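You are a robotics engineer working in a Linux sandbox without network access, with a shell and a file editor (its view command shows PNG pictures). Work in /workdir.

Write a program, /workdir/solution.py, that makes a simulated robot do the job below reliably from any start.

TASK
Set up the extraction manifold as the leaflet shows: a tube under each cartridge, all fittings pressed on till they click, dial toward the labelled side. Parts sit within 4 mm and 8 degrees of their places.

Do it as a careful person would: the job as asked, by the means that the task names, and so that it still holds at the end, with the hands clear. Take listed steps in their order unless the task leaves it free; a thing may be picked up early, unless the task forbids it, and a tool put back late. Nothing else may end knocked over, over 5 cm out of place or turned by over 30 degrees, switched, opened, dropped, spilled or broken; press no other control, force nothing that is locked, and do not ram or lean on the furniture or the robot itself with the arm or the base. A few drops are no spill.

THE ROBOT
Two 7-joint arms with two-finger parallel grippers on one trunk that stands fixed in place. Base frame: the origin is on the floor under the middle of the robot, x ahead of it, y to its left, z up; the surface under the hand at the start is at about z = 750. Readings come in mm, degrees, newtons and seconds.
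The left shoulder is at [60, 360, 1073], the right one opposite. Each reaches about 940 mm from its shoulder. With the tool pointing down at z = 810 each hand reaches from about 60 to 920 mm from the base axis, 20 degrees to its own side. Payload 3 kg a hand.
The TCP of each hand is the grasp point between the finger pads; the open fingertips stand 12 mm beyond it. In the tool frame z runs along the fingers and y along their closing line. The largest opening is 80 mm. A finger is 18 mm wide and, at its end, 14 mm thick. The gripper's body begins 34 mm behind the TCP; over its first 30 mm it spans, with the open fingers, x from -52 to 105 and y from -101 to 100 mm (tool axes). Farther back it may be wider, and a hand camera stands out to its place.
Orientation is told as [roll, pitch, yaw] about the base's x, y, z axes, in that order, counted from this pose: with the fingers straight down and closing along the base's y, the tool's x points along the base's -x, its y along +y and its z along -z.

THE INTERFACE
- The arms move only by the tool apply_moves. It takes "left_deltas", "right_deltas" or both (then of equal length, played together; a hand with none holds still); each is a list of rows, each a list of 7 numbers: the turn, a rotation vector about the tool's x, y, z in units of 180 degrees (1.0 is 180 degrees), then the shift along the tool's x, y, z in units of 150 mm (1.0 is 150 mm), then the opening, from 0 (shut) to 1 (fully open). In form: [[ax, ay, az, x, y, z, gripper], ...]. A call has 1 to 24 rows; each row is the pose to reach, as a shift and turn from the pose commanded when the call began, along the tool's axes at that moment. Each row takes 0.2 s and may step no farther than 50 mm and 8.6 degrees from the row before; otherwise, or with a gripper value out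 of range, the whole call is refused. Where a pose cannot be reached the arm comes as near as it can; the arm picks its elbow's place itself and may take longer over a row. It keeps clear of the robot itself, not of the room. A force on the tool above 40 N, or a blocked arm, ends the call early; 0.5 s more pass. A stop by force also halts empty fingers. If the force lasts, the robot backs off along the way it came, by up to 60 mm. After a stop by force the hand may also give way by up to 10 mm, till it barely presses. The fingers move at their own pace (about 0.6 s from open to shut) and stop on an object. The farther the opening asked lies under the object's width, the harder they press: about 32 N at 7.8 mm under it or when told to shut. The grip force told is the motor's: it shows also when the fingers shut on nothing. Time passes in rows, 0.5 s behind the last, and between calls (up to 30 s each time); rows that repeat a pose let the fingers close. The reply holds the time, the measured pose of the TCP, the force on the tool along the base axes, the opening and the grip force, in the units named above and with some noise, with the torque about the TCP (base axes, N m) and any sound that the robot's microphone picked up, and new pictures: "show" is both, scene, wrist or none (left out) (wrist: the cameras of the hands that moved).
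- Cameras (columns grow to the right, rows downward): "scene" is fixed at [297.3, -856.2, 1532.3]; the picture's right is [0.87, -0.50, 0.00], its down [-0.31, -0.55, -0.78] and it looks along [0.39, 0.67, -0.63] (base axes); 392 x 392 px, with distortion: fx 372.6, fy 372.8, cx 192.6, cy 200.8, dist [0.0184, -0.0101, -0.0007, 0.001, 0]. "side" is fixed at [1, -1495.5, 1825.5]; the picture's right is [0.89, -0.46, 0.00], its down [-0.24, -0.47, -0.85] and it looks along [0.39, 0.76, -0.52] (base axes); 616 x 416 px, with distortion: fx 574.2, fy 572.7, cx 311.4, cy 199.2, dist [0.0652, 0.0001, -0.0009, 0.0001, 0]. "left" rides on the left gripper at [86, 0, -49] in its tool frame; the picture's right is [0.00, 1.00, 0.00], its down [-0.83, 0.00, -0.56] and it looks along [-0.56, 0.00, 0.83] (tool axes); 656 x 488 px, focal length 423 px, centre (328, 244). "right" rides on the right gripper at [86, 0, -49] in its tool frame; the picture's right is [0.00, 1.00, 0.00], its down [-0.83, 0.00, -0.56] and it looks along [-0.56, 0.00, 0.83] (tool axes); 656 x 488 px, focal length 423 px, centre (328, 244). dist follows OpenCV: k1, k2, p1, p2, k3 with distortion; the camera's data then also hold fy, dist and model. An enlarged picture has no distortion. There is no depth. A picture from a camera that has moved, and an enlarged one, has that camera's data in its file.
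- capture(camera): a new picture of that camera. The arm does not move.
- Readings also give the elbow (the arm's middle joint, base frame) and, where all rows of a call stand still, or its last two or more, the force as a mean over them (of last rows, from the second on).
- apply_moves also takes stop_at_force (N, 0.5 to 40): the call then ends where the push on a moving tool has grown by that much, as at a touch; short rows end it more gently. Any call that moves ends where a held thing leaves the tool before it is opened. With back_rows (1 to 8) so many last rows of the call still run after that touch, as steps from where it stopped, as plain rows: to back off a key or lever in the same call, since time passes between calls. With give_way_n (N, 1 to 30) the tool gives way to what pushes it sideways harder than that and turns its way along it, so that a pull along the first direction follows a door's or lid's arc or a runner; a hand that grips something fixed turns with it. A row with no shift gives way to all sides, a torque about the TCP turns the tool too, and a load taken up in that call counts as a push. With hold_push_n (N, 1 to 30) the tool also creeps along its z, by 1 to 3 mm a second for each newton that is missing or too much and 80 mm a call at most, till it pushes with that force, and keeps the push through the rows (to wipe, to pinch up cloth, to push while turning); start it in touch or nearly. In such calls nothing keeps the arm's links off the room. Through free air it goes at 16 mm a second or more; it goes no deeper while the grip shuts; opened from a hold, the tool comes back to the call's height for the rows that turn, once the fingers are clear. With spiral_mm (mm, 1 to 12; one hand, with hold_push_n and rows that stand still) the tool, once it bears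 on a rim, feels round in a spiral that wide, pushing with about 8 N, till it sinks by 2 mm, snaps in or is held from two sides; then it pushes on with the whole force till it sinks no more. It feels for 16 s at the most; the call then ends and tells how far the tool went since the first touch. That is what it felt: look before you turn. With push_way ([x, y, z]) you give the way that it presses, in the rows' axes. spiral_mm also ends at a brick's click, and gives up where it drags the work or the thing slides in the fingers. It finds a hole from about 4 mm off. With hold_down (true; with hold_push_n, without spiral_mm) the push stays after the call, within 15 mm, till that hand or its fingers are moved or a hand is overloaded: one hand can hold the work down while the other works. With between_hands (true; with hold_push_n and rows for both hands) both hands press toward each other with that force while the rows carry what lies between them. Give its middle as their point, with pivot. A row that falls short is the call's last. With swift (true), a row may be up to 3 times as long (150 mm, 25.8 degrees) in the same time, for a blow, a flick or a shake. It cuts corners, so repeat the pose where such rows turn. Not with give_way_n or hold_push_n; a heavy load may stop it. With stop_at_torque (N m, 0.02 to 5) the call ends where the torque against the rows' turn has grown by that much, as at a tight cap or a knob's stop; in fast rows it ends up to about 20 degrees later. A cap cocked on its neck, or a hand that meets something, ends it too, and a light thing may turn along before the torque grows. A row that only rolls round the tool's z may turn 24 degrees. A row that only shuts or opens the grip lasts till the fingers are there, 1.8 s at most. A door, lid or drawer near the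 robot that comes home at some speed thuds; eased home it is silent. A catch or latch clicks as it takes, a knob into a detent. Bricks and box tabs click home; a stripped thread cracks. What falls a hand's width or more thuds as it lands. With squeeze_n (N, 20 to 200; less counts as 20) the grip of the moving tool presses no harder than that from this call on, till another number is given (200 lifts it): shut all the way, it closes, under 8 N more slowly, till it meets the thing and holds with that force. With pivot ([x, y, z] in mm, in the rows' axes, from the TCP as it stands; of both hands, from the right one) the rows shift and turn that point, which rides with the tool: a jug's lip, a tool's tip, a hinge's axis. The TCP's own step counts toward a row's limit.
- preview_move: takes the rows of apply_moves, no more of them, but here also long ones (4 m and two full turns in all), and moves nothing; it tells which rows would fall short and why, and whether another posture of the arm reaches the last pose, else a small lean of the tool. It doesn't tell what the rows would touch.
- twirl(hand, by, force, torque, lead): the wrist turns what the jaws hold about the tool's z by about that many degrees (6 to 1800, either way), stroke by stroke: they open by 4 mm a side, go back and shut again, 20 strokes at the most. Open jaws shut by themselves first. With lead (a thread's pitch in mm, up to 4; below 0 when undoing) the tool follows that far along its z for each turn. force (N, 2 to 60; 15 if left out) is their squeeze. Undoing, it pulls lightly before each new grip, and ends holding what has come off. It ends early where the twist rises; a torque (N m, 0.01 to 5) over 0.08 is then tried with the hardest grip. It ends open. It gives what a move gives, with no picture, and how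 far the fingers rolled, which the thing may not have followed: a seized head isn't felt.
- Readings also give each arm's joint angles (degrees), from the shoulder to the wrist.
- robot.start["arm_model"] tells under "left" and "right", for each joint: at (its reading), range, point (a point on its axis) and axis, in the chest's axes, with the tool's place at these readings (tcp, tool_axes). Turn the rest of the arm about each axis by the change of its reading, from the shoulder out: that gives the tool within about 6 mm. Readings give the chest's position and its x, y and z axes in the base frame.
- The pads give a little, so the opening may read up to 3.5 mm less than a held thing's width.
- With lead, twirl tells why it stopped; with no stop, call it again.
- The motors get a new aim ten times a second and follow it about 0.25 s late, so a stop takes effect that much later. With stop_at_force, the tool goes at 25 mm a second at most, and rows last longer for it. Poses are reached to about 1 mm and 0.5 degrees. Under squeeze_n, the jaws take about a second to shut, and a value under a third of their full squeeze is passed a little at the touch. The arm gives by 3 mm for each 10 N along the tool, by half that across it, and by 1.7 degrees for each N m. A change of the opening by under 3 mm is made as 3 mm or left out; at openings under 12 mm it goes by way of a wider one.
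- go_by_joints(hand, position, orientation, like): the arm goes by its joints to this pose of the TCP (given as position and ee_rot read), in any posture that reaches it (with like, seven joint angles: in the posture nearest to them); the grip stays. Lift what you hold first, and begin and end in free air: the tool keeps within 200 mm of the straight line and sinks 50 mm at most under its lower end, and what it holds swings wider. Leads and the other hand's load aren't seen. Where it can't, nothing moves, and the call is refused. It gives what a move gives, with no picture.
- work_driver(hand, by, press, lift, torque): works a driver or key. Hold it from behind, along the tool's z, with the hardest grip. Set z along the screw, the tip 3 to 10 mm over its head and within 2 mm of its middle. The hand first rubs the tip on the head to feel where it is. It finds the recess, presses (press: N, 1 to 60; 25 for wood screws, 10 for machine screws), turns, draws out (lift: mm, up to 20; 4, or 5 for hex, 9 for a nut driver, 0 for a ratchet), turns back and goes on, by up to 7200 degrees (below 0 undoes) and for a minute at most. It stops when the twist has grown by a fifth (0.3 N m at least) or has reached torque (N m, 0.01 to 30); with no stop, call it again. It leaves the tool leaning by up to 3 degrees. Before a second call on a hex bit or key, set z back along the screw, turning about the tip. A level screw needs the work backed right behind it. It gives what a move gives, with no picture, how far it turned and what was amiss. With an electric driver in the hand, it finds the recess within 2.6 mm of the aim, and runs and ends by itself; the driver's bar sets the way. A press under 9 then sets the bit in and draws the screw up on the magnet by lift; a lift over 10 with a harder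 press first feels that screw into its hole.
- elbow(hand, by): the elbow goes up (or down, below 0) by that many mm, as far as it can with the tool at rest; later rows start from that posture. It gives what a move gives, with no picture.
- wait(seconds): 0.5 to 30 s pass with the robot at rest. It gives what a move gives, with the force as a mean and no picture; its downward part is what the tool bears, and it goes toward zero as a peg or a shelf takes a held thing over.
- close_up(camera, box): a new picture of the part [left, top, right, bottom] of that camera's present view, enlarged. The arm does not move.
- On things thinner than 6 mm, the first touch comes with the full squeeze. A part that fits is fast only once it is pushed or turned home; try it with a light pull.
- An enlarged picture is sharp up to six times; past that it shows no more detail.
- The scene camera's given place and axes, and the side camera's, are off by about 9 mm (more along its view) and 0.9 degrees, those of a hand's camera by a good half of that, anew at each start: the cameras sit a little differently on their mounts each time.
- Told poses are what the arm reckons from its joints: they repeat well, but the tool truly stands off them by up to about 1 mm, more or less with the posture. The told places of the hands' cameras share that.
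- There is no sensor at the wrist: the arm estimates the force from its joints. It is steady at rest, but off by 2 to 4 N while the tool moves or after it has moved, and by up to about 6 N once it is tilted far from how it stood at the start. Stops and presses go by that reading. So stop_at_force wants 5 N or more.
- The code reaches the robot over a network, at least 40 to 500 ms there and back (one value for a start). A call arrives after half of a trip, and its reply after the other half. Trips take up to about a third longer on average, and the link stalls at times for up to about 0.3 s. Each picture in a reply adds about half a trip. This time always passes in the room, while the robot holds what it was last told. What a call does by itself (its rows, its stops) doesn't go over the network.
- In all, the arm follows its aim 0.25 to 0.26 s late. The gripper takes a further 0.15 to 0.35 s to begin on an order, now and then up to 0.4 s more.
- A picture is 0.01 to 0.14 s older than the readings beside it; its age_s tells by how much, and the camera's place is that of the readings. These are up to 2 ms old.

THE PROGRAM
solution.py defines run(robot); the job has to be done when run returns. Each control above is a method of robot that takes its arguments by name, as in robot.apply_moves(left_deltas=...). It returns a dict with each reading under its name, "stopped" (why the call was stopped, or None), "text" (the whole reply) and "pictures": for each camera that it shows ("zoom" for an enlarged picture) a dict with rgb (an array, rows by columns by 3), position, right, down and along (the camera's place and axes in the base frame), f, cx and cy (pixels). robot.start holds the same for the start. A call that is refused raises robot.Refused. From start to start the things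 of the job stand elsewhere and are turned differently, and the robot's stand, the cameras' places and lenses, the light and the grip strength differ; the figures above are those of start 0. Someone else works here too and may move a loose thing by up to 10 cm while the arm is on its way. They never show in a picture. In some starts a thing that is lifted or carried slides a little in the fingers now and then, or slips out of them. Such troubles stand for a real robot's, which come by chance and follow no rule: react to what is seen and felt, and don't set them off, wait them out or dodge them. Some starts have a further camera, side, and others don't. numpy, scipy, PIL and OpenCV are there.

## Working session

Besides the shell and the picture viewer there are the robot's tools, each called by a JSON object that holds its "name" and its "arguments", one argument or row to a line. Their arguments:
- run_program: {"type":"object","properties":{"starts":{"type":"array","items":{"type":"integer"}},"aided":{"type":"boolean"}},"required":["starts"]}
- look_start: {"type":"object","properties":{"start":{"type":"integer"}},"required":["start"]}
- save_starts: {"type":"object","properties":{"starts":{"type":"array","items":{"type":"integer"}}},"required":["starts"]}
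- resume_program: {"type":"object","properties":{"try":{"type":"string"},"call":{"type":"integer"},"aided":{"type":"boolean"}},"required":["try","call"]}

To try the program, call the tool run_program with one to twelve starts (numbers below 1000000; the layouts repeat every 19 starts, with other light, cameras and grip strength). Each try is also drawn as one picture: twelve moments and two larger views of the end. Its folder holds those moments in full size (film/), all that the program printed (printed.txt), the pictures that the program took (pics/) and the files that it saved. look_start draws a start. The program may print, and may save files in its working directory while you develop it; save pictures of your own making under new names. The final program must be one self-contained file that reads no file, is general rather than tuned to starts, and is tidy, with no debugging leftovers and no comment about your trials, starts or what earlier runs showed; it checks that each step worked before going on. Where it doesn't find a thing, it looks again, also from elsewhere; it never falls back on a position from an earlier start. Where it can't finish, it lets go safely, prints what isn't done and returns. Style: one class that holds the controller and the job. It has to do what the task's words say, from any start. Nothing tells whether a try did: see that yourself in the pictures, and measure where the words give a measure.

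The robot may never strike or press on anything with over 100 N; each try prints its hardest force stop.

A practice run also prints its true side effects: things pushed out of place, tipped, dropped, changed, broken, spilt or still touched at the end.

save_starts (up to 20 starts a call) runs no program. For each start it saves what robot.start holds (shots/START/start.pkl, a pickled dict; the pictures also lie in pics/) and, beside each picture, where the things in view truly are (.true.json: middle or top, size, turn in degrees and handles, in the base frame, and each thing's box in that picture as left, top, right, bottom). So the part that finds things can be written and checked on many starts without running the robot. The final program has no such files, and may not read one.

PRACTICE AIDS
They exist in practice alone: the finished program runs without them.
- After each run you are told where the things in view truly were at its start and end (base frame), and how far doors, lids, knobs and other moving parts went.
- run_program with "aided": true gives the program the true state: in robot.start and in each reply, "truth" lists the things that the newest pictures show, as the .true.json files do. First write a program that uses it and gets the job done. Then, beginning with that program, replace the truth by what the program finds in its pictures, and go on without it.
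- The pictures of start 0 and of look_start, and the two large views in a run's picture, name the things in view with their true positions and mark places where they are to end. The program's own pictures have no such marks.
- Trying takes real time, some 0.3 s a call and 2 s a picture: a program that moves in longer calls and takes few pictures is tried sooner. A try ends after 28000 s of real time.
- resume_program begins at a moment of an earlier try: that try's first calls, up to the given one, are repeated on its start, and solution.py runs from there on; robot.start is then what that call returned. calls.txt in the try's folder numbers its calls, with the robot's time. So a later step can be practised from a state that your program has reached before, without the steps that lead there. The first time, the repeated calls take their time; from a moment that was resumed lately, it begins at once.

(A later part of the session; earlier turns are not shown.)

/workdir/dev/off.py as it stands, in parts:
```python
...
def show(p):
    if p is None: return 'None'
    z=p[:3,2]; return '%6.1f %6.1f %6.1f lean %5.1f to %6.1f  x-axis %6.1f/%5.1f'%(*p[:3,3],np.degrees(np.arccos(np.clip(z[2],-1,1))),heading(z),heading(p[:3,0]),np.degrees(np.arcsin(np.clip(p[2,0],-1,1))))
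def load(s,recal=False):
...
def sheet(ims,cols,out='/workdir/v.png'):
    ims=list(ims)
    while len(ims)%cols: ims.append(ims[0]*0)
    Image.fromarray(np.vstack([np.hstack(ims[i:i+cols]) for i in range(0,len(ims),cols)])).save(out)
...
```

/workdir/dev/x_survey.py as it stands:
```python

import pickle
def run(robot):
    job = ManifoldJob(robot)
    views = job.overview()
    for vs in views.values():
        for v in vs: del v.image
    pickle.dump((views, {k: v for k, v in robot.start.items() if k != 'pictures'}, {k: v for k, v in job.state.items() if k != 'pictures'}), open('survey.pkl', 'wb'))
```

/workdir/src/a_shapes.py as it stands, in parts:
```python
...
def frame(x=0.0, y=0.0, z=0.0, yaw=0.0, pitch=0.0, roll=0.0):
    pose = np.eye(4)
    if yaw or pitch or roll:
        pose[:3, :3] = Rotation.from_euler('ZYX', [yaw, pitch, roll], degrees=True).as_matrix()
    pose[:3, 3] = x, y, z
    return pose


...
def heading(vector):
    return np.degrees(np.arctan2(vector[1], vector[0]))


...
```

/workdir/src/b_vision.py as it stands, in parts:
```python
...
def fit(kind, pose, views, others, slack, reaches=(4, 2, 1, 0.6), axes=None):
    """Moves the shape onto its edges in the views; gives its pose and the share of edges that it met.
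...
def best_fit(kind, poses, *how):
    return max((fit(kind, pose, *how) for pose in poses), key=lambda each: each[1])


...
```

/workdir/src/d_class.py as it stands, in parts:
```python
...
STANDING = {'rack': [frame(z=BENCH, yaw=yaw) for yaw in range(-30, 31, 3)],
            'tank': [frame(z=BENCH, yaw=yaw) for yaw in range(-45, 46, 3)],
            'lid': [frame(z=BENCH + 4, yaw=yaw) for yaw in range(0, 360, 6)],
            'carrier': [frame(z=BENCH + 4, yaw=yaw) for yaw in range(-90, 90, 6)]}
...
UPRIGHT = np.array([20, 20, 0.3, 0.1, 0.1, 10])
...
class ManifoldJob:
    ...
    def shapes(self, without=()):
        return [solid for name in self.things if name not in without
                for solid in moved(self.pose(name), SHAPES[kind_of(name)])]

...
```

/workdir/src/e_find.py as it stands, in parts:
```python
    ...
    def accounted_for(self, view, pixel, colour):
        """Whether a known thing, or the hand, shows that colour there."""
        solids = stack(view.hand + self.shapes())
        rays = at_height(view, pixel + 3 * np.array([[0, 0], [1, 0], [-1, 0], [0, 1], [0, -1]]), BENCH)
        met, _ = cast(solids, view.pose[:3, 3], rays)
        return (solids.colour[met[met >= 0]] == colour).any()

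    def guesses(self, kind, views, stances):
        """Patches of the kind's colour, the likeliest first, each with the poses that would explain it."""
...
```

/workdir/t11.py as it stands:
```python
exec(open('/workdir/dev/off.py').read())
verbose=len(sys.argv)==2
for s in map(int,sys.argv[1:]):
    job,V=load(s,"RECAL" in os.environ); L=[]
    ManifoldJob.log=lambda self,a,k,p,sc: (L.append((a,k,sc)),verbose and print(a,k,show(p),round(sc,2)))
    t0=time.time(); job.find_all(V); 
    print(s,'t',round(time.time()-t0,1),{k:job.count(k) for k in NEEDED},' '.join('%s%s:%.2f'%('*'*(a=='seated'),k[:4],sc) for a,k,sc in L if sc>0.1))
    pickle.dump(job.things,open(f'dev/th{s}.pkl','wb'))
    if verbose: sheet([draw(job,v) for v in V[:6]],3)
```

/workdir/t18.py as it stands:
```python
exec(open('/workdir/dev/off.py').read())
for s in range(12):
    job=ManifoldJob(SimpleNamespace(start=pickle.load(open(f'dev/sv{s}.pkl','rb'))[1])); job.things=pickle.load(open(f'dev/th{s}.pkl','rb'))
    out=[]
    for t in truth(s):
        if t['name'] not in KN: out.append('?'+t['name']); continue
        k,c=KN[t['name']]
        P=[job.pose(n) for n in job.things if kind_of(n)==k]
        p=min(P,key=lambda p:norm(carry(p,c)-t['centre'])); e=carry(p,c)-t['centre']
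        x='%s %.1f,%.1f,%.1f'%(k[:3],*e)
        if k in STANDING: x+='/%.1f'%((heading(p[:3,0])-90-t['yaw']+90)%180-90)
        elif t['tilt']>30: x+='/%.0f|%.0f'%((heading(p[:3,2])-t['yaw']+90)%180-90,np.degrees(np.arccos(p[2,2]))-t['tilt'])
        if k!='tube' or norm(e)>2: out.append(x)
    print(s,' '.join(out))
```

View /workdir/v.png

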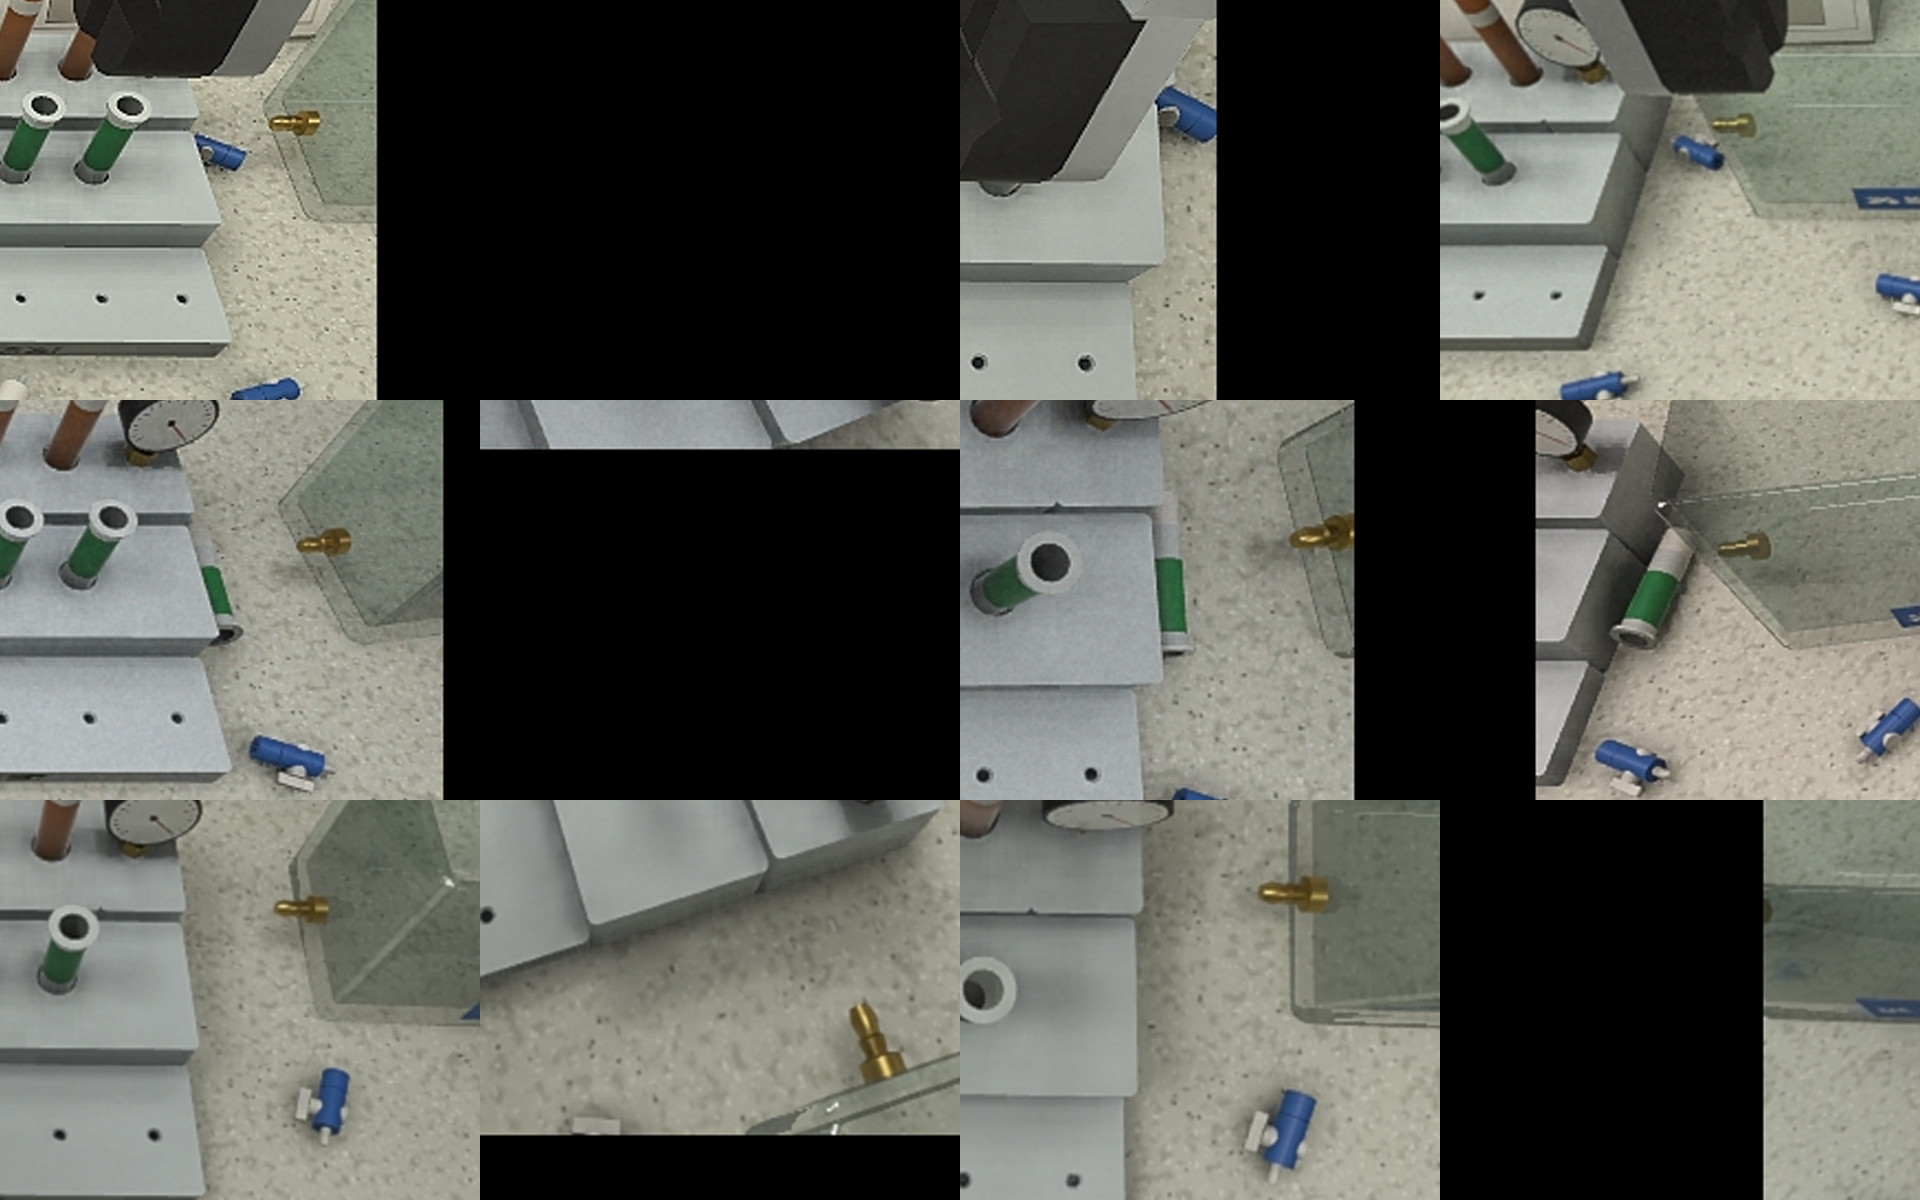

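```bash
cd /workdir && cat src/*.py dev/x_survey.py > solution.py && python3 -c "import solution" && ls runs | tail -3 && grep -n "survey.pkl" t*.py | head
```

```text
009_start7
009_start8
009_start9
t7.py:6:    views,st,last=pickle.load(open(f'runs/009_start{s}/survey.pkl','rb'))
```

{"name": "run_program", "arguments": {
  "starts": [12,13,14,15,16,17,18]
}}

```text
start 12: the program ran to its end; ended at 17 s after 15 calls; force stops 0; side effects: none; picture: runs/010_start12/film.png
truly, at the start (base frame, mm): glass manifold tank middle [575.0, -106.0, 811.0], turned -93.0 degrees; white tube carrier middle [483.0, -391.0, 805.0], turned -90.0 degrees; white manifold lid middle [598.0, -392.0, 775.0], turned -90.0 degrees; amber test tube middle [596.0, 294.0, 804.0], turned -90.0 degrees; amber test tube middle [596.0, 252.0, 804.0], turned -90.0 degrees; amber test tube middle [596.0, 210.0, 804.0], turned -90.0 degrees; amber test tube middle [596.0, 168.0, 804.0], turned -90.0 degrees; amber test tube middle [596.0, 126.0, 804.0], turned -90.0 degrees; blue stopcock middle [382.0, 210.0, 755.0], turned 67.0 degrees; green sorbent cartridge middle [378.0, -31.0, 759.0], turned -72.0 degrees; blue stopcock middle [522.0, 32.0, 755.0], turned -91.0 degrees; green sorbent cartridge middle [385.0, 308.0, 759.0], turned 90.0 degrees; blue stopcock middle [418.0, 180.0, 757.0], turned -171.0 degrees; green sorbent cartridge middle [530.0, 210.0, 792.0], turned -90.0 degrees; blue stopcock middle [482.0, -100.0, 755.0], turned 103.0 degrees; green sorbent cartridge middle [530.0, 168.0, 792.0], turned -90.0 degrees
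truly, at the end (base frame, mm): glass manifold tank middle [575.0, -106.0, 811.0], turned -93.0 degrees; white tube carrier middle [483.0, -391.0, 805.0], turned -90.0 degrees; white manifold lid middle [598.0, -392.0, 775.0], turned -90.0 degrees; amber test tube middle [596.0, 294.0, 804.0], turned -90.0 degrees; amber test tube middle [596.0, 252.0, 804.0], turned -90.0 degrees; amber test tube middle [596.0, 210.0, 804.0], turned -90.0 degrees; amber test tube middle [596.0, 168.0, 804.0], turned -90.0 degrees; amber test tube middle [596.0, 126.0, 804.0], turned -90.0 degrees; blue stopcock middle [382.0, 210.0, 755.0], turned 67.0 degrees; green sorbent cartridge middle [378.0, -31.0, 759.0], turned -72.0 degrees; blue stopcock middle [522.0, 32.0, 755.0], turned -91.0 degrees; green sorbent cartridge middle [385.0, 308.0, 759.0], turned 90.0 degrees; blue stopcock middle [418.0, 180.0, 757.0], turned -171.0 degrees; green sorbent cartridge middle [530.0, 210.0, 792.0], turned -90.0 degrees; blue stopcock middle [482.0, -100.0, 755.0], turned 103.0 degrees; green sorbent cartridge middle [530.0, 168.0, 792.0], turned -90.0 degrees

start 13: the program ran to its end; ended at 11 s after 15 calls; force stops 0; side effects: none; picture: runs/010_start13/film.png
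truly, at the start (base frame, mm): glass manifold tank middle [674.0, -219.0, 811.0], turned -88.0 degrees; white tube carrier middle [588.0, -498.0, 805.0], turned -94.0 degrees; white manifold lid middle [703.0, -505.0, 775.0], turned -94.0 degrees; amber test tube middle [696.0, 194.0, 804.0], turned -90.0 degrees; amber test tube middle [696.0, 152.0, 804.0], turned -90.0 degrees; amber test tube middle [696.0, 110.0, 804.0], turned -90.0 degrees; amber test tube middle [696.0, 68.0, 804.0], turned -90.0 degrees; amber test tube middle [696.0, 26.0, 804.0], turned -90.0 degrees; blue stopcock middle [512.0, -98.0, 755.0], turned 178.0 degrees; green sorbent cartridge middle [508.0, -195.0, 759.0], turned -97.0 degrees; blue stopcock middle [498.0, -10.0, 755.0], turned 47.0 degrees; green sorbent cartridge middle [499.0, 83.0, 759.0], turned -106.0 degrees; blue stopcock middle [479.0, -63.0, 755.0], turned 24.0 degrees; green sorbent cartridge middle [630.0, 110.0, 792.0], turned -90.0 degrees; blue stopcock middle [485.0, 168.0, 755.0], turned 28.0 degrees; green sorbent cartridge middle [630.0, 68.0, 792.0], turned -90.0 degrees
truly, at the end (base frame, mm): glass manifold tank middle [674.0, -219.0, 811.0], turned -88.0 degrees; white tube carrier middle [588.0, -498.0, 805.0], turned -94.0 degrees; white manifold lid middle [703.0, -505.0, 775.0], turned -94.0 degrees; amber test tube middle [696.0, 194.0, 804.0], turned -90.0 degrees; amber test tube middle [696.0, 152.0, 804.0], turned -90.0 degrees; amber test tube middle [696.0, 110.0, 804.0], turned -90.0 degrees; amber test tube middle [696.0, 68.0, 804.0], turned -90.0 degrees; amber test tube middle [696.0, 26.0, 804.0], turned -90.0 degrees; blue stopcock middle [512.0, -98.0, 755.0], turned 178.0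 degrees; green sorbent cartridge middle [508.0, -195.0, 759.0], turned -97.0 degrees; blue stopcock middle [498.0, -10.0, 755.0], turned 47.0 degrees; green sorbent cartridge middle [499.0, 83.0, 759.0], turned -106.0 degrees; blue stopcock middle [479.0, -63.0, 755.0], turned 24.0 degrees; green sorbent cartridge middle [630.0, 110.0, 792.0], turned -90.0 degrees; blue stopcock middle [485.0, 168.0, 755.0], turned 28.0 degrees; green sorbent cartridge middle [630.0, 68.0, 792.0], turned -90.0 degrees

start 14: the program ran to its end; ended at 14 s after 15 calls; force stops 0; side effects: none; picture: runs/010_start14/film.png
truly, at the start (base frame, mm): glass manifold tank middle [772.0, -152.0, 811.0], turned -92.0 degrees; white tube carrier middle [687.0, -478.0, 805.0], turned -68.0 degrees; white manifold lid middle [794.0, -435.0, 775.0], turned -68.0 degrees; amber test tube middle [796.0, 244.0, 804.0], turned -90.0 degrees; amber test tube middle [796.0, 202.0, 804.0], turned -90.0 degrees; amber test tube middle [796.0, 160.0, 804.0], turned -90.0 degrees; amber test tube middle [796.0, 118.0, 804.0], turned -90.0 degrees; amber test tube middle [796.0, 76.0, 804.0], turned -90.0 degrees; blue stopcock middle [709.0, 312.0, 755.0], turned -177.0 degrees; green sorbent cartridge middle [616.0, 250.0, 759.0], turned -106.0 degrees; blue stopcock middle [641.0, 344.0, 755.0], turned 148.0 degrees; green sorbent cartridge middle [747.0, -1.0, 759.0], turned -114.0 degrees; blue stopcock middle [655.0, -28.0, 755.0], turned -1.0 degrees; green sorbent cartridge middle [730.0, 160.0, 792.0], turned -90.0 degrees; blue stopcock middle [626.0, -172.0, 755.0], turned 46.0 degrees; green sorbent cartridge middle [730.0, 118.0, 792.0], turned -90.0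 degrees
truly, at the end (base frame, mm): glass manifold tank middle [772.0, -152.0, 811.0], turned -92.0 degrees; white tube carrier middle [687.0, -478.0, 805.0], turned -68.0 degrees; white manifold lid middle [794.0, -435.0, 775.0], turned -68.0 degrees; amber test tube middle [796.0, 244.0, 804.0], turned -90.0 degrees; amber test tube middle [796.0, 202.0, 804.0], turned -90.0 degrees; amber test tube middle [796.0, 160.0, 804.0], turned -90.0 degrees; amber test tube middle [796.0, 118.0, 804.0], turned -90.0 degrees; amber test tube middle [796.0, 76.0, 804.0], turned -90.0 degrees; blue stopcock middle [709.0, 312.0, 755.0], turned -177.0 degrees; green sorbent cartridge middle [616.0, 250.0, 759.0], turned -106.0 degrees; blue stopcock middle [641.0, 344.0, 755.0], turned 148.0 degrees; green sorbent cartridge middle [747.0, -1.0, 759.0], turned -114.0 degrees; blue stopcock middle [655.0, -28.0, 755.0], turned -1.0 degrees; green sorbent cartridge middle [730.0, 160.0, 792.0], turned -90.0 degrees; blue stopcock middle [626.0, -172.0, 755.0], turned 46.0 degrees; green sorbent cartridge middle [730.0, 118.0, 792.0], turned -90.0 degrees

start 15: the program ran to its end; ended at 13 s after 15 calls; force stops 0; side effects: none; picture: runs/010_start15/film.png
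truly, at the start (base frame, mm): glass manifold tank middle [624.0, -101.0, 811.0], turned -96.0 degrees; white tube carrier middle [533.0, -401.0, 805.0], turned -81.0 degrees; white manifold lid middle [646.0, -382.0, 775.0], turned -81.0 degrees; amber test tube middle [646.0, 294.0, 804.0], turned -90.0 degrees; amber test tube middle [646.0, 252.0, 804.0], turned -90.0 degrees; amber test tube middle [646.0, 210.0, 804.0], turned -90.0 degrees; amber test tube middle [646.0, 168.0, 804.0], turned -90.0 degrees; amber test tube middle [646.0, 126.0, 804.0], turned -90.0 degrees; blue stopcock middle [505.0, -28.0, 755.0], turned -38.0 degrees; green sorbent cartridge middle [400.0, 271.0, 757.0], turned 103.0 degrees; blue stopcock middle [412.0, 93.0, 755.0], turned -15.0 degrees; green sorbent cartridge middle [582.0, 360.0, 759.0], turned -21.0 degrees; blue stopcock middle [443.0, -81.0, 755.0], turned 155.0 degrees; green sorbent cartridge middle [580.0, 210.0, 792.0], turned -90.0 degrees; blue stopcock middle [510.0, -200.0, 755.0], turned 63.0 degrees; green sorbent cartridge middle [580.0, 168.0, 792.0], turned -90.0 degrees
truly, at the end (base frame, mm): glass manifold tank middle [624.0, -101.0, 811.0], turned -96.0 degrees; white tube carrier middle [533.0, -401.0, 805.0], turned -81.0 degrees; white manifold lid middle [646.0, -382.0, 775.0], turned -81.0 degrees; amber test tube middle [646.0, 294.0, 804.0], turned -90.0 degrees; amber test tube middle [646.0, 252.0, 804.0], turned -90.0 degrees; amber test tube middle [646.0, 210.0, 804.0], turned -90.0 degrees; amber test tube middle [646.0, 168.0, 804.0], turned -90.0 degrees; amber test tube middle [646.0, 126.0, 804.0], turned -90.0 degrees; blue stopcock middle [505.0, -28.0, 755.0], turned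 -38.0 degrees; green sorbent cartridge middle [400.0, 271.0, 757.0], turned 103.0 degrees; blue stopcock middle [412.0, 93.0, 755.0], turned -15.0 degrees; green sorbent cartridge middle [582.0, 360.0, 759.0], turned -21.0 degrees; blue stopcock middle [443.0, -81.0, 755.0], turned 155.0 degrees; green sorbent cartridge middle [580.0, 210.0, 792.0], turned -90.0 degrees; blue stopcock middle [510.0, -200.0, 755.0], turned 63.0 degrees; green sorbent cartridge middle [580.0, 168.0, 792.0], turned -90.0 degrees

start 16: the program ran to its end; ended at 11 s after 15 calls; force stops 0; side effects: none; picture: runs/010_start16/film.png
truly, at the start (base frame, mm): glass manifold tank middle [620.0, -250.0, 811.0], turned -90.0 degrees; white tube carrier middle [525.0, -578.0, 805.0], turned -70.0 degrees; white manifold lid middle [634.0, -539.0, 775.0], turned -70.0 degrees; amber test tube middle [646.0, 144.0, 804.0], turned -90.0 degrees; amber test tube middle [646.0, 102.0, 804.0], turned -90.0 degrees; amber test tube middle [646.0, 60.0, 804.0], turned -90.0 degrees; amber test tube middle [646.0, 18.0, 804.0], turned -90.0 degrees; amber test tube middle [646.0, -24.0, 804.0], turned -90.0 degrees; blue stopcock middle [504.0, -122.0, 755.0], turned -171.0 degrees; green sorbent cartridge middle [466.0, -177.0, 759.0], turned 13.0 degrees; blue stopcock middle [504.0, 213.0, 755.0], turned -5.0 degrees; green sorbent cartridge middle [437.0, -89.0, 759.0], turned -114.0 degrees; blue stopcock middle [603.0, -111.0, 755.0], turned -81.0 degrees; green sorbent cartridge middle [580.0, 60.0, 792.0], turned -90.0 degrees; blue stopcock middle [451.0, -295.0, 755.0], turned 11.0 degrees; green sorbent cartridge middle [580.0, 18.0, 792.0], turned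 -90.0 degrees
truly, at the end (base frame, mm): glass manifold tank middle [620.0, -250.0, 811.0], turned -90.0 degrees; white tube carrier middle [525.0, -578.0, 805.0], turned -70.0 degrees; white manifold lid middle [634.0, -539.0, 775.0], turned -70.0 degrees; amber test tube middle [646.0, 144.0, 804.0], turned -90.0 degrees; amber test tube middle [646.0, 102.0, 804.0], turned -90.0 degrees; amber test tube middle [646.0, 60.0, 804.0], turned -90.0 degrees; amber test tube middle [646.0, 18.0, 804.0], turned -90.0 degrees; amber test tube middle [646.0, -24.0, 804.0], turned -90.0 degrees; blue stopcock middle [504.0, -122.0, 755.0], turned -171.0 degrees; green sorbent cartridge middle [466.0, -177.0, 759.0], turned 13.0 degrees; blue stopcock middle [504.0, 213.0, 755.0], turned -5.0 degrees; green sorbent cartridge middle [437.0, -89.0, 759.0], turned -114.0 degrees; blue stopcock middle [603.0, -111.0, 755.0], turned -81.0 degrees; green sorbent cartridge middle [580.0, 60.0, 792.0], turned -90.0 degrees; blue stopcock middle [451.0, -295.0, 755.0], turned 11.0 degrees; green sorbent cartridge middle [580.0, 18.0, 792.0], turned -90.0 degrees

start 17: the program ran to its end; ended at 11 s after 15 calls; force stops 0; side effects: none; picture: runs/010_start17/film.png
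truly, at the start (base frame, mm): glass manifold tank middle [718.0, -231.0, 811.0], turned -92.0 degrees; white tube carrier middle [620.0, -553.0, 805.0], turned -89.0 degrees; white manifold lid middle [735.0, -551.0, 775.0], turned -89.0 degrees; amber test tube middle [746.0, 144.0, 804.0], turned -90.0 degrees; amber test tube middle [746.0, 102.0, 804.0], turned -90.0 degrees; amber test tube middle [746.0, 60.0, 804.0], turned -90.0 degrees; amber test tube middle [746.0, 18.0, 804.0], turned -90.0 degrees; amber test tube middle [746.0, -24.0, 804.0], turned -90.0 degrees; blue stopcock middle [694.0, 226.0, 755.0], turned 2.0 degrees; green sorbent cartridge middle [535.0, 138.0, 759.0], turned -80.0 degrees; blue stopcock middle [532.0, -78.0, 755.0], turned 128.0 degrees; green sorbent cartridge middle [592.0, -213.0, 759.0], turned 24.0 degrees; blue stopcock middle [590.0, 199.0, 755.0], turned 89.0 degrees; green sorbent cartridge middle [680.0, 60.0, 792.0], turned -90.0 degrees; blue stopcock middle [528.0, 56.0, 755.0], turned -56.0 degrees; green sorbent cartridge middle [680.0, 18.0, 792.0], turned -90.0 degrees
truly, at the end (base frame, mm): glass manifold tank middle [718.0, -231.0, 811.0], turned -92.0 degrees; white tube carrier middle [620.0, -553.0, 805.0], turned -89.0 degrees; white manifold lid middle [735.0, -551.0, 775.0], turned -89.0 degrees; amber test tube middle [746.0, 144.0, 804.0], turned -90.0 degrees; amber test tube middle [746.0, 102.0, 804.0], turned -90.0 degrees; amber test tube middle [746.0, 60.0, 804.0], turned -90.0 degrees; amber test tube middle [746.0, 18.0, 804.0], turned -90.0 degrees; amber test tube middle [746.0, -24.0, 804.0], turned -90.0 degrees; blue stopcock middle [694.0, 226.0, 755.0], turned 2.0 degrees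; green sorbent cartridge middle [535.0, 138.0, 759.0], turned -80.0 degrees; blue stopcock middle [532.0, -78.0, 755.0], turned 128.0 degrees; green sorbent cartridge middle [592.0, -213.0, 759.0], turned 24.0 degrees; blue stopcock middle [590.0, 199.0, 755.0], turned 89.0 degrees; green sorbent cartridge middle [680.0, 60.0, 792.0], turned -90.0 degrees; blue stopcock middle [528.0, 56.0, 755.0], turned -56.0 degrees; green sorbent cartridge middle [680.0, 18.0, 792.0], turned -90.0 degrees

start 18: the program ran to its end; ended at 15 s after 15 calls; force stops 0; side effects: none; picture: runs/010_start18/film.png
truly, at the start (base frame, mm): glass manifold tank middle [773.0, -207.0, 811.0], turned -89.0 degrees; white tube carrier middle [687.0, -484.0, 805.0], turned -89.0 degrees; white manifold lid middle [802.0, -482.0, 775.0], turned -89.0 degrees; amber test tube middle [796.0, 194.0, 804.0], turned -90.0 degrees; amber test tube middle [796.0, 152.0, 804.0], turned -90.0 degrees; amber test tube middle [796.0, 110.0, 804.0], turned -90.0 degrees; amber test tube middle [796.0, 68.0, 804.0], turned -90.0 degrees; amber test tube middle [796.0, 26.0, 804.0], turned -90.0 degrees; blue stopcock middle [592.0, 147.0, 755.0], turned -9.0 degrees; green sorbent cartridge middle [737.0, 288.0, 759.0], turned -162.0 degrees; blue stopcock middle [567.0, 257.0, 755.0], turned -176.0 degrees; green sorbent cartridge middle [672.0, -82.0, 759.0], turned -165.0 degrees; blue stopcock middle [579.0, -42.0, 755.0], turned 52.0 degrees; green sorbent cartridge middle [730.0, 110.0, 792.0], turned -90.0 degrees; blue stopcock middle [670.0, -153.0, 755.0], turned -46.0 degrees; green sorbent cartridge middle [730.0, 68.0, 792.0], turned -90.0 degrees
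truly, at the end (base frame, mm): glass manifold tank middle [773.0, -207.0, 811.0], turned -89.0 degrees; white tube carrier middle [687.0, -484.0, 805.0], turned -89.0 degrees; white manifold lid middle [802.0, -482.0, 775.0], turned -89.0 degrees; amber test tube middle [796.0, 194.0, 804.0], turned -90.0 degrees; amber test tube middle [796.0, 152.0, 804.0], turned -90.0 degrees; amber test tube middle [796.0, 110.0, 804.0], turned -90.0 degrees; amber test tube middle [796.0, 68.0, 804.0], turned -90.0 degrees; amber test tube middle [796.0, 26.0, 804.0], turned -90.0 degrees; blue stopcock middle [592.0, 147.0, 755.0], turned -9.0 degrees; green sorbent cartridge middle [737.0, 288.0, 759.0], turned -162.0 degrees; blue stopcock middle [567.0, 257.0, 755.0], turned -176.0 degrees; green sorbent cartridge middle [672.0, -82.0, 759.0], turned -165.0 degrees; blue stopcock middle [579.0, -42.0, 755.0], turned 52.0 degrees; green sorbent cartridge middle [730.0, 110.0, 792.0], turned -90.0 degrees; blue stopcock middle [670.0, -153.0, 755.0], turned -46.0 degrees; green sorbent cartridge middle [730.0, 68.0, 792.0], turned -90.0 degrees
```

```bash
cd /workdir && cat > t24.py <<'EOF'
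exec(open('/workdir/dev/off.py').read())
for s in map(int,sys.argv[1:]):
    views,st,last=pickle.load(open(f'runs/010_start{s}/survey.pkl','rb'))
    pickle.dump((views,st,last,{}),open(f'dev/sv{s}.pkl','wb'))
EOF
python3 t24.py 12 13 14 15 16 17 18; export OMP_NUM_THREADS=1 OPENBLAS_NUM_THREADS=1; (RECAL=1 python3 t11.py 12 13 14 15 > o1.txt &  RECAL=1 python3 t11.py 16 17 18 0 > o2.txt; wait); cat o1.txt o2.txt | sed "s/\*.*gaug/gaug/; s/'//g"; sed -i 's/range(12)/range(12,19)/' t18.py;  python3 t18.py | grep -o "[a-z]* [-0-9.]*,[-0-9.]*,[^ ]*" | awk '{split($2,a,","); if (a[1]*a[1]+a[2]*a[2]>9) print}'; (timeout 500 python3 t21.py 12 13 14 15 > o1.txt &  timeout 500 python3 t21.py 16 17 18  > o2.txt; wait); cat o1.txt o2.txt
```

```text
12 t 11.4 {tube: 5, cartridge: 5, stopcock: 5, plug: 1, gauge: 1} rack:0.49 tank:0.43 lid:0.71 carr:0.56 gaug:0.58 cart:0.69 cart:0.62 stop:0.58 stop:0.63 stop:0.67 stop:0.58 stop:0.59 plug:0.65
13 t 10.0 {tube: 5, cartridge: 5, stopcock: 5, plug: 1, gauge: 1} rack:0.53 tank:0.48 lid:0.74 carr:0.54 gaug:0.59 cart:0.58 cart:0.66 stop:0.60 stop:0.49 stop:0.57 stop:0.57 stop:0.53 plug:0.57
14 t 14.7 {tube: 5, cartridge: 5, stopcock: 5, plug: 1, gauge: 1} rack:0.60 tank:0.59 lid:0.74 carr:0.47 gaug:0.55 cart:0.57 cart:0.62 stop:0.56 stop:0.53 stop:0.60 stop:0.59 stop:0.52 plug:0.54
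15 t 11.1 {tube: 5, cartridge: 5, stopcock: 5, plug: 1, gauge: 1} rack:0.50 tank:0.43 lid:0.64 carr:0.53 gaug:0.49 cart:0.56 cart:0.63 stop:0.56 stop:0.50 stop:0.51 stop:0.52 stop:0.54 plug:0.62
16 t 19.5 {tube: 5, cartridge: 5, stopcock: 5, plug: 1, gauge: 1} rack:0.48 tank:0.41 lid:0.65 gaug:0.43 cart:0.60 cart:0.51 stop:0.48 stop:0.49 stop:0.50 stop:0.55 stop:0.48 plug:0.67
17 t 7.9 {tube: 5, cartridge: 5, stopcock: 5, plug: 1, gauge: 1} rack:0.58 tank:0.52 lid:0.76 carr:0.52 gaug:0.50 cart:0.61 cart:0.55 stop:0.55 stop:0.59 stop:0.55 stop:0.57 stop:0.59 plug:0.52
18 t 9.7 {tube: 5, cartridge: 5, stopcock: 5, plug: 1, gauge: 1} rack:0.56 tank:0.64 lid:0.75 carr:0.49 gaug:0.54 cart:0.56 cart:0.65 stop:0.55 stop:0.61 stop:0.53 stop:0.58 stop:0.48 plug:0.61
0 t 16.3 {tube: 5, cartridge: 5, stopcock: 5, plug: 1, gauge: 1} rack:0.60 tank:0.46 lid:0.56 carr:0.39 gaug:0.45 cart:0.52 cart:0.64 stop:0.60 stop:0.65 stop:0.50 stop:0.49 stop:0.68 plug:0.52
sto -6.6,-1.7,-2.1/-90|1
sto 2.5,2.1,-0.9/90|1
12 rack x 462 n 29 t 27 FAIL no stopcock can be reached   79.6  -47.8    5.5 lean  89.3 to  178.7  x-axis   88.5/ 17.6 | FAIL no stopcock can be reached    2.6 -190.9    6.7 lean  92.0 to   13.2  x-axis  -76.2/ 17.2 | ga1 L -4/15r-15>-7/15r-16 1.0
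13 rack x 562 n 33 t 24 ga1 R -0/8>2/8 0.7
14 rack x 663 n 37 t 48 FAIL no tube can be reached  133.9   41.9    4.2 lean   0.4 to   10.3  x-axis    0.0/ -0.4 | FAIL no tube can be reached  134.3   42.0    4.0 lean   0.0 to  165.7  x-axis  -15.0/ -0.0 | FAIL no tube can be reached  134.3   42.0    4.0 lean   0.0 to  165.7  x-axis  -15.0/ -0.0 | FAIL no tube can be reached  134.3   42.0    4.0 lean   0.0 to  165.7  x-axis  -15.0/ -0.0 | FAIL no tube can be reached  134.3   42.0    4.0 lean   0.0 to  165.7  x-axis  -15.0/ -0.0 | FAIL no cartridge can be reached   48.5  -25.4    8.0 lean  88.8 to  -14.5  x-axis  -29.6/-88.7 | FAIL no cartridge can be reached  -56.1  179.0    8.5 lean  89.0 to   73.9  x-axis   73.7/-89.0 | FAIL no gauge can be reached  134.5    2.2   34.0 lean   0.3 to -107.0  x-axis   -0.7/  0.1
15 rack x 512 n 31 t 20 ga1 L -8/14r-31>-14/14r-31 2.0Traceback (most recent call last):
  File "/workdir/t18.py", line 9, in <module>
    p=min(P,key=lambda p:norm(carry(p,c)-t['centre'])); e=carry(p,c)-t['centre']
ValueError: min() iterable argument is empty
Traceback (most recent call last):
  File "/workdir/t21.py", line 10, in <module>
    try: m=job.plan((kind,host,seat,depth))
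           ~~~~~~~~^^^^^^^^^^^^^^^^^^^^^^^^
  File "<string>", line 1017, in plan
RuntimeError: no carrier is to be seen

During handling of the above exception, another exception occurred:

Traceback (most recent call last):
  File "/workdir/t21.py", line 13, in <module>
    out.append('FAIL '+str(e)+' '+show(inv(job.pose('rack'))@job.pose(left[0])))
                                                                      ~~~~^^^
IndexError: list index out of range
```

```bash
cd /workdir && cat > t25.py <<'EOF'
exec(open('/workdir/dev/off.py').read())
job,V=load(16); job.things=pickle.load(open('dev/th16.pkl','rb'))
p=frame(525,-578,754,20)
print(fit('carrier',p,V,job.shapes(),UPRIGHT,(5,3,1.5)))
for v,px,poses in job.guesses('carrier',V,np.array(STANDING['carrier'])):
    i=[k for k,w in enumerate(V) if w is v][0]
    if poses[0][1,3]<-500:
        q,sc=best_fit('carrier',poses,[v],job.shapes(),UPRIGHT,(7,5,3,2))
        print(i,[round(heading(q[:3,0])) for q in poses],poses[0][:2,3],job.accounted_for(v,px,5),show(q),sc)
sheet([v.rgb[::-1,::-1] for v in V[1::2]],3)
EOF
python3 t25.py
```

```text
(array([[   0.94,   -0.34,   -0.  ,  525.54],
       [   0.34,    0.94,    0.  , -576.7 ],
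       [  -0.  ,   -0.  ,    1.  ,  753.97],
       [   0.  ,    0.  ,    0.  ,    1.  ]]), 0.5094731418084709)
3 [54, 60, 66, 42] [ 525.46 -594.54] False  525.4 -590.2  754.0 lean   0.0 to  -88.1  x-axis   41.8/  0.0 0.18395123798398844
3 [78, 30, 36, 84] [ 527.09 -564.57] False  526.1 -567.1  754.0 lean   0.0 to  163.1  x-axis   34.1/  0.0 0.18499686484900826
3 [60, 66, 36, 72] [ 526.28 -579.51] False  525.4 -577.0  754.0 lean   0.0 to -138.2  x-axis   38.4/  0.0 0.29285487330751936
5 [72, 66, 78, 48] [ 624.34 -503.49] True  622.8 -500.2  754.0 lean   0.0 to   12.8  x-axis   45.7/ -0.0 0.20356989176957024
1 [30, 36, 18, 24] [ 533.66 -584.03] False  533.5 -585.6  754.0 lean   0.0 to  139.7  x-axis   23.3/  0.0 0.18429360558603414
1 [12, 42, 0, 6] [ 602.19 -521.81] True  601.4 -524.5  754.0 lean   0.0 to   77.8  x-axis   42.6/ -0.0 0.16026118408214304
1 [-18, -24, 84, 78] [ 527.77 -577.72] False  528.1 -579.7  754.0 lean   0.0 to -104.2  x-axis   81.5/  0.0 0.2304779729817006
1 [6, 12, 18, 24] [ 594.83 -523.99] True  592.8 -519.8  754.0 lean   0.0 to   -8.0  x-axis   18.2/ -0.0 0.19127758845626097
1 [-6, 30, -18, 24] [ 610.01 -519.5 ] True  609.1 -520.9  754.0 lean   0.0 to   93.1  x-axis   -3.1/  0.0 0.13151080572664622
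1 [-54, -60, 30, -72] [ 521.79 -571.31] False  523.3 -574.5  754.0 lean   0.0 to   53.2  x-axis   28.4/ -0.0 0.24895000739424436
7 [48, 42, 66, 54] [ 620.12 -543.53] True  619.8 -540.7  754.0 lean   0.0 to  135.5  x-axis   54.0/ -0.0 0.20204017658057613
5 [78, 84, 72, 54] [ 621.15 -509.06] True  622.2 -511.4  754.0 lean   0.0 to    0.9  x-axis   79.2/ -0.0 0.12866635941596932
7 [72, 78, 84, 54] [ 612.35 -546.56] True  611.0 -543.6  754.0 lean   0.0 to  -51.6  x-axis   56.7/  0.0 0.20085223713591563
7 [78, 84, -90, -84] [ 604.82 -549.49] True  610.5 -552.8  754.0 lean   0.0 to  -46.2  x-axis  -82.7/ -0.0 0.1926029540583375
```

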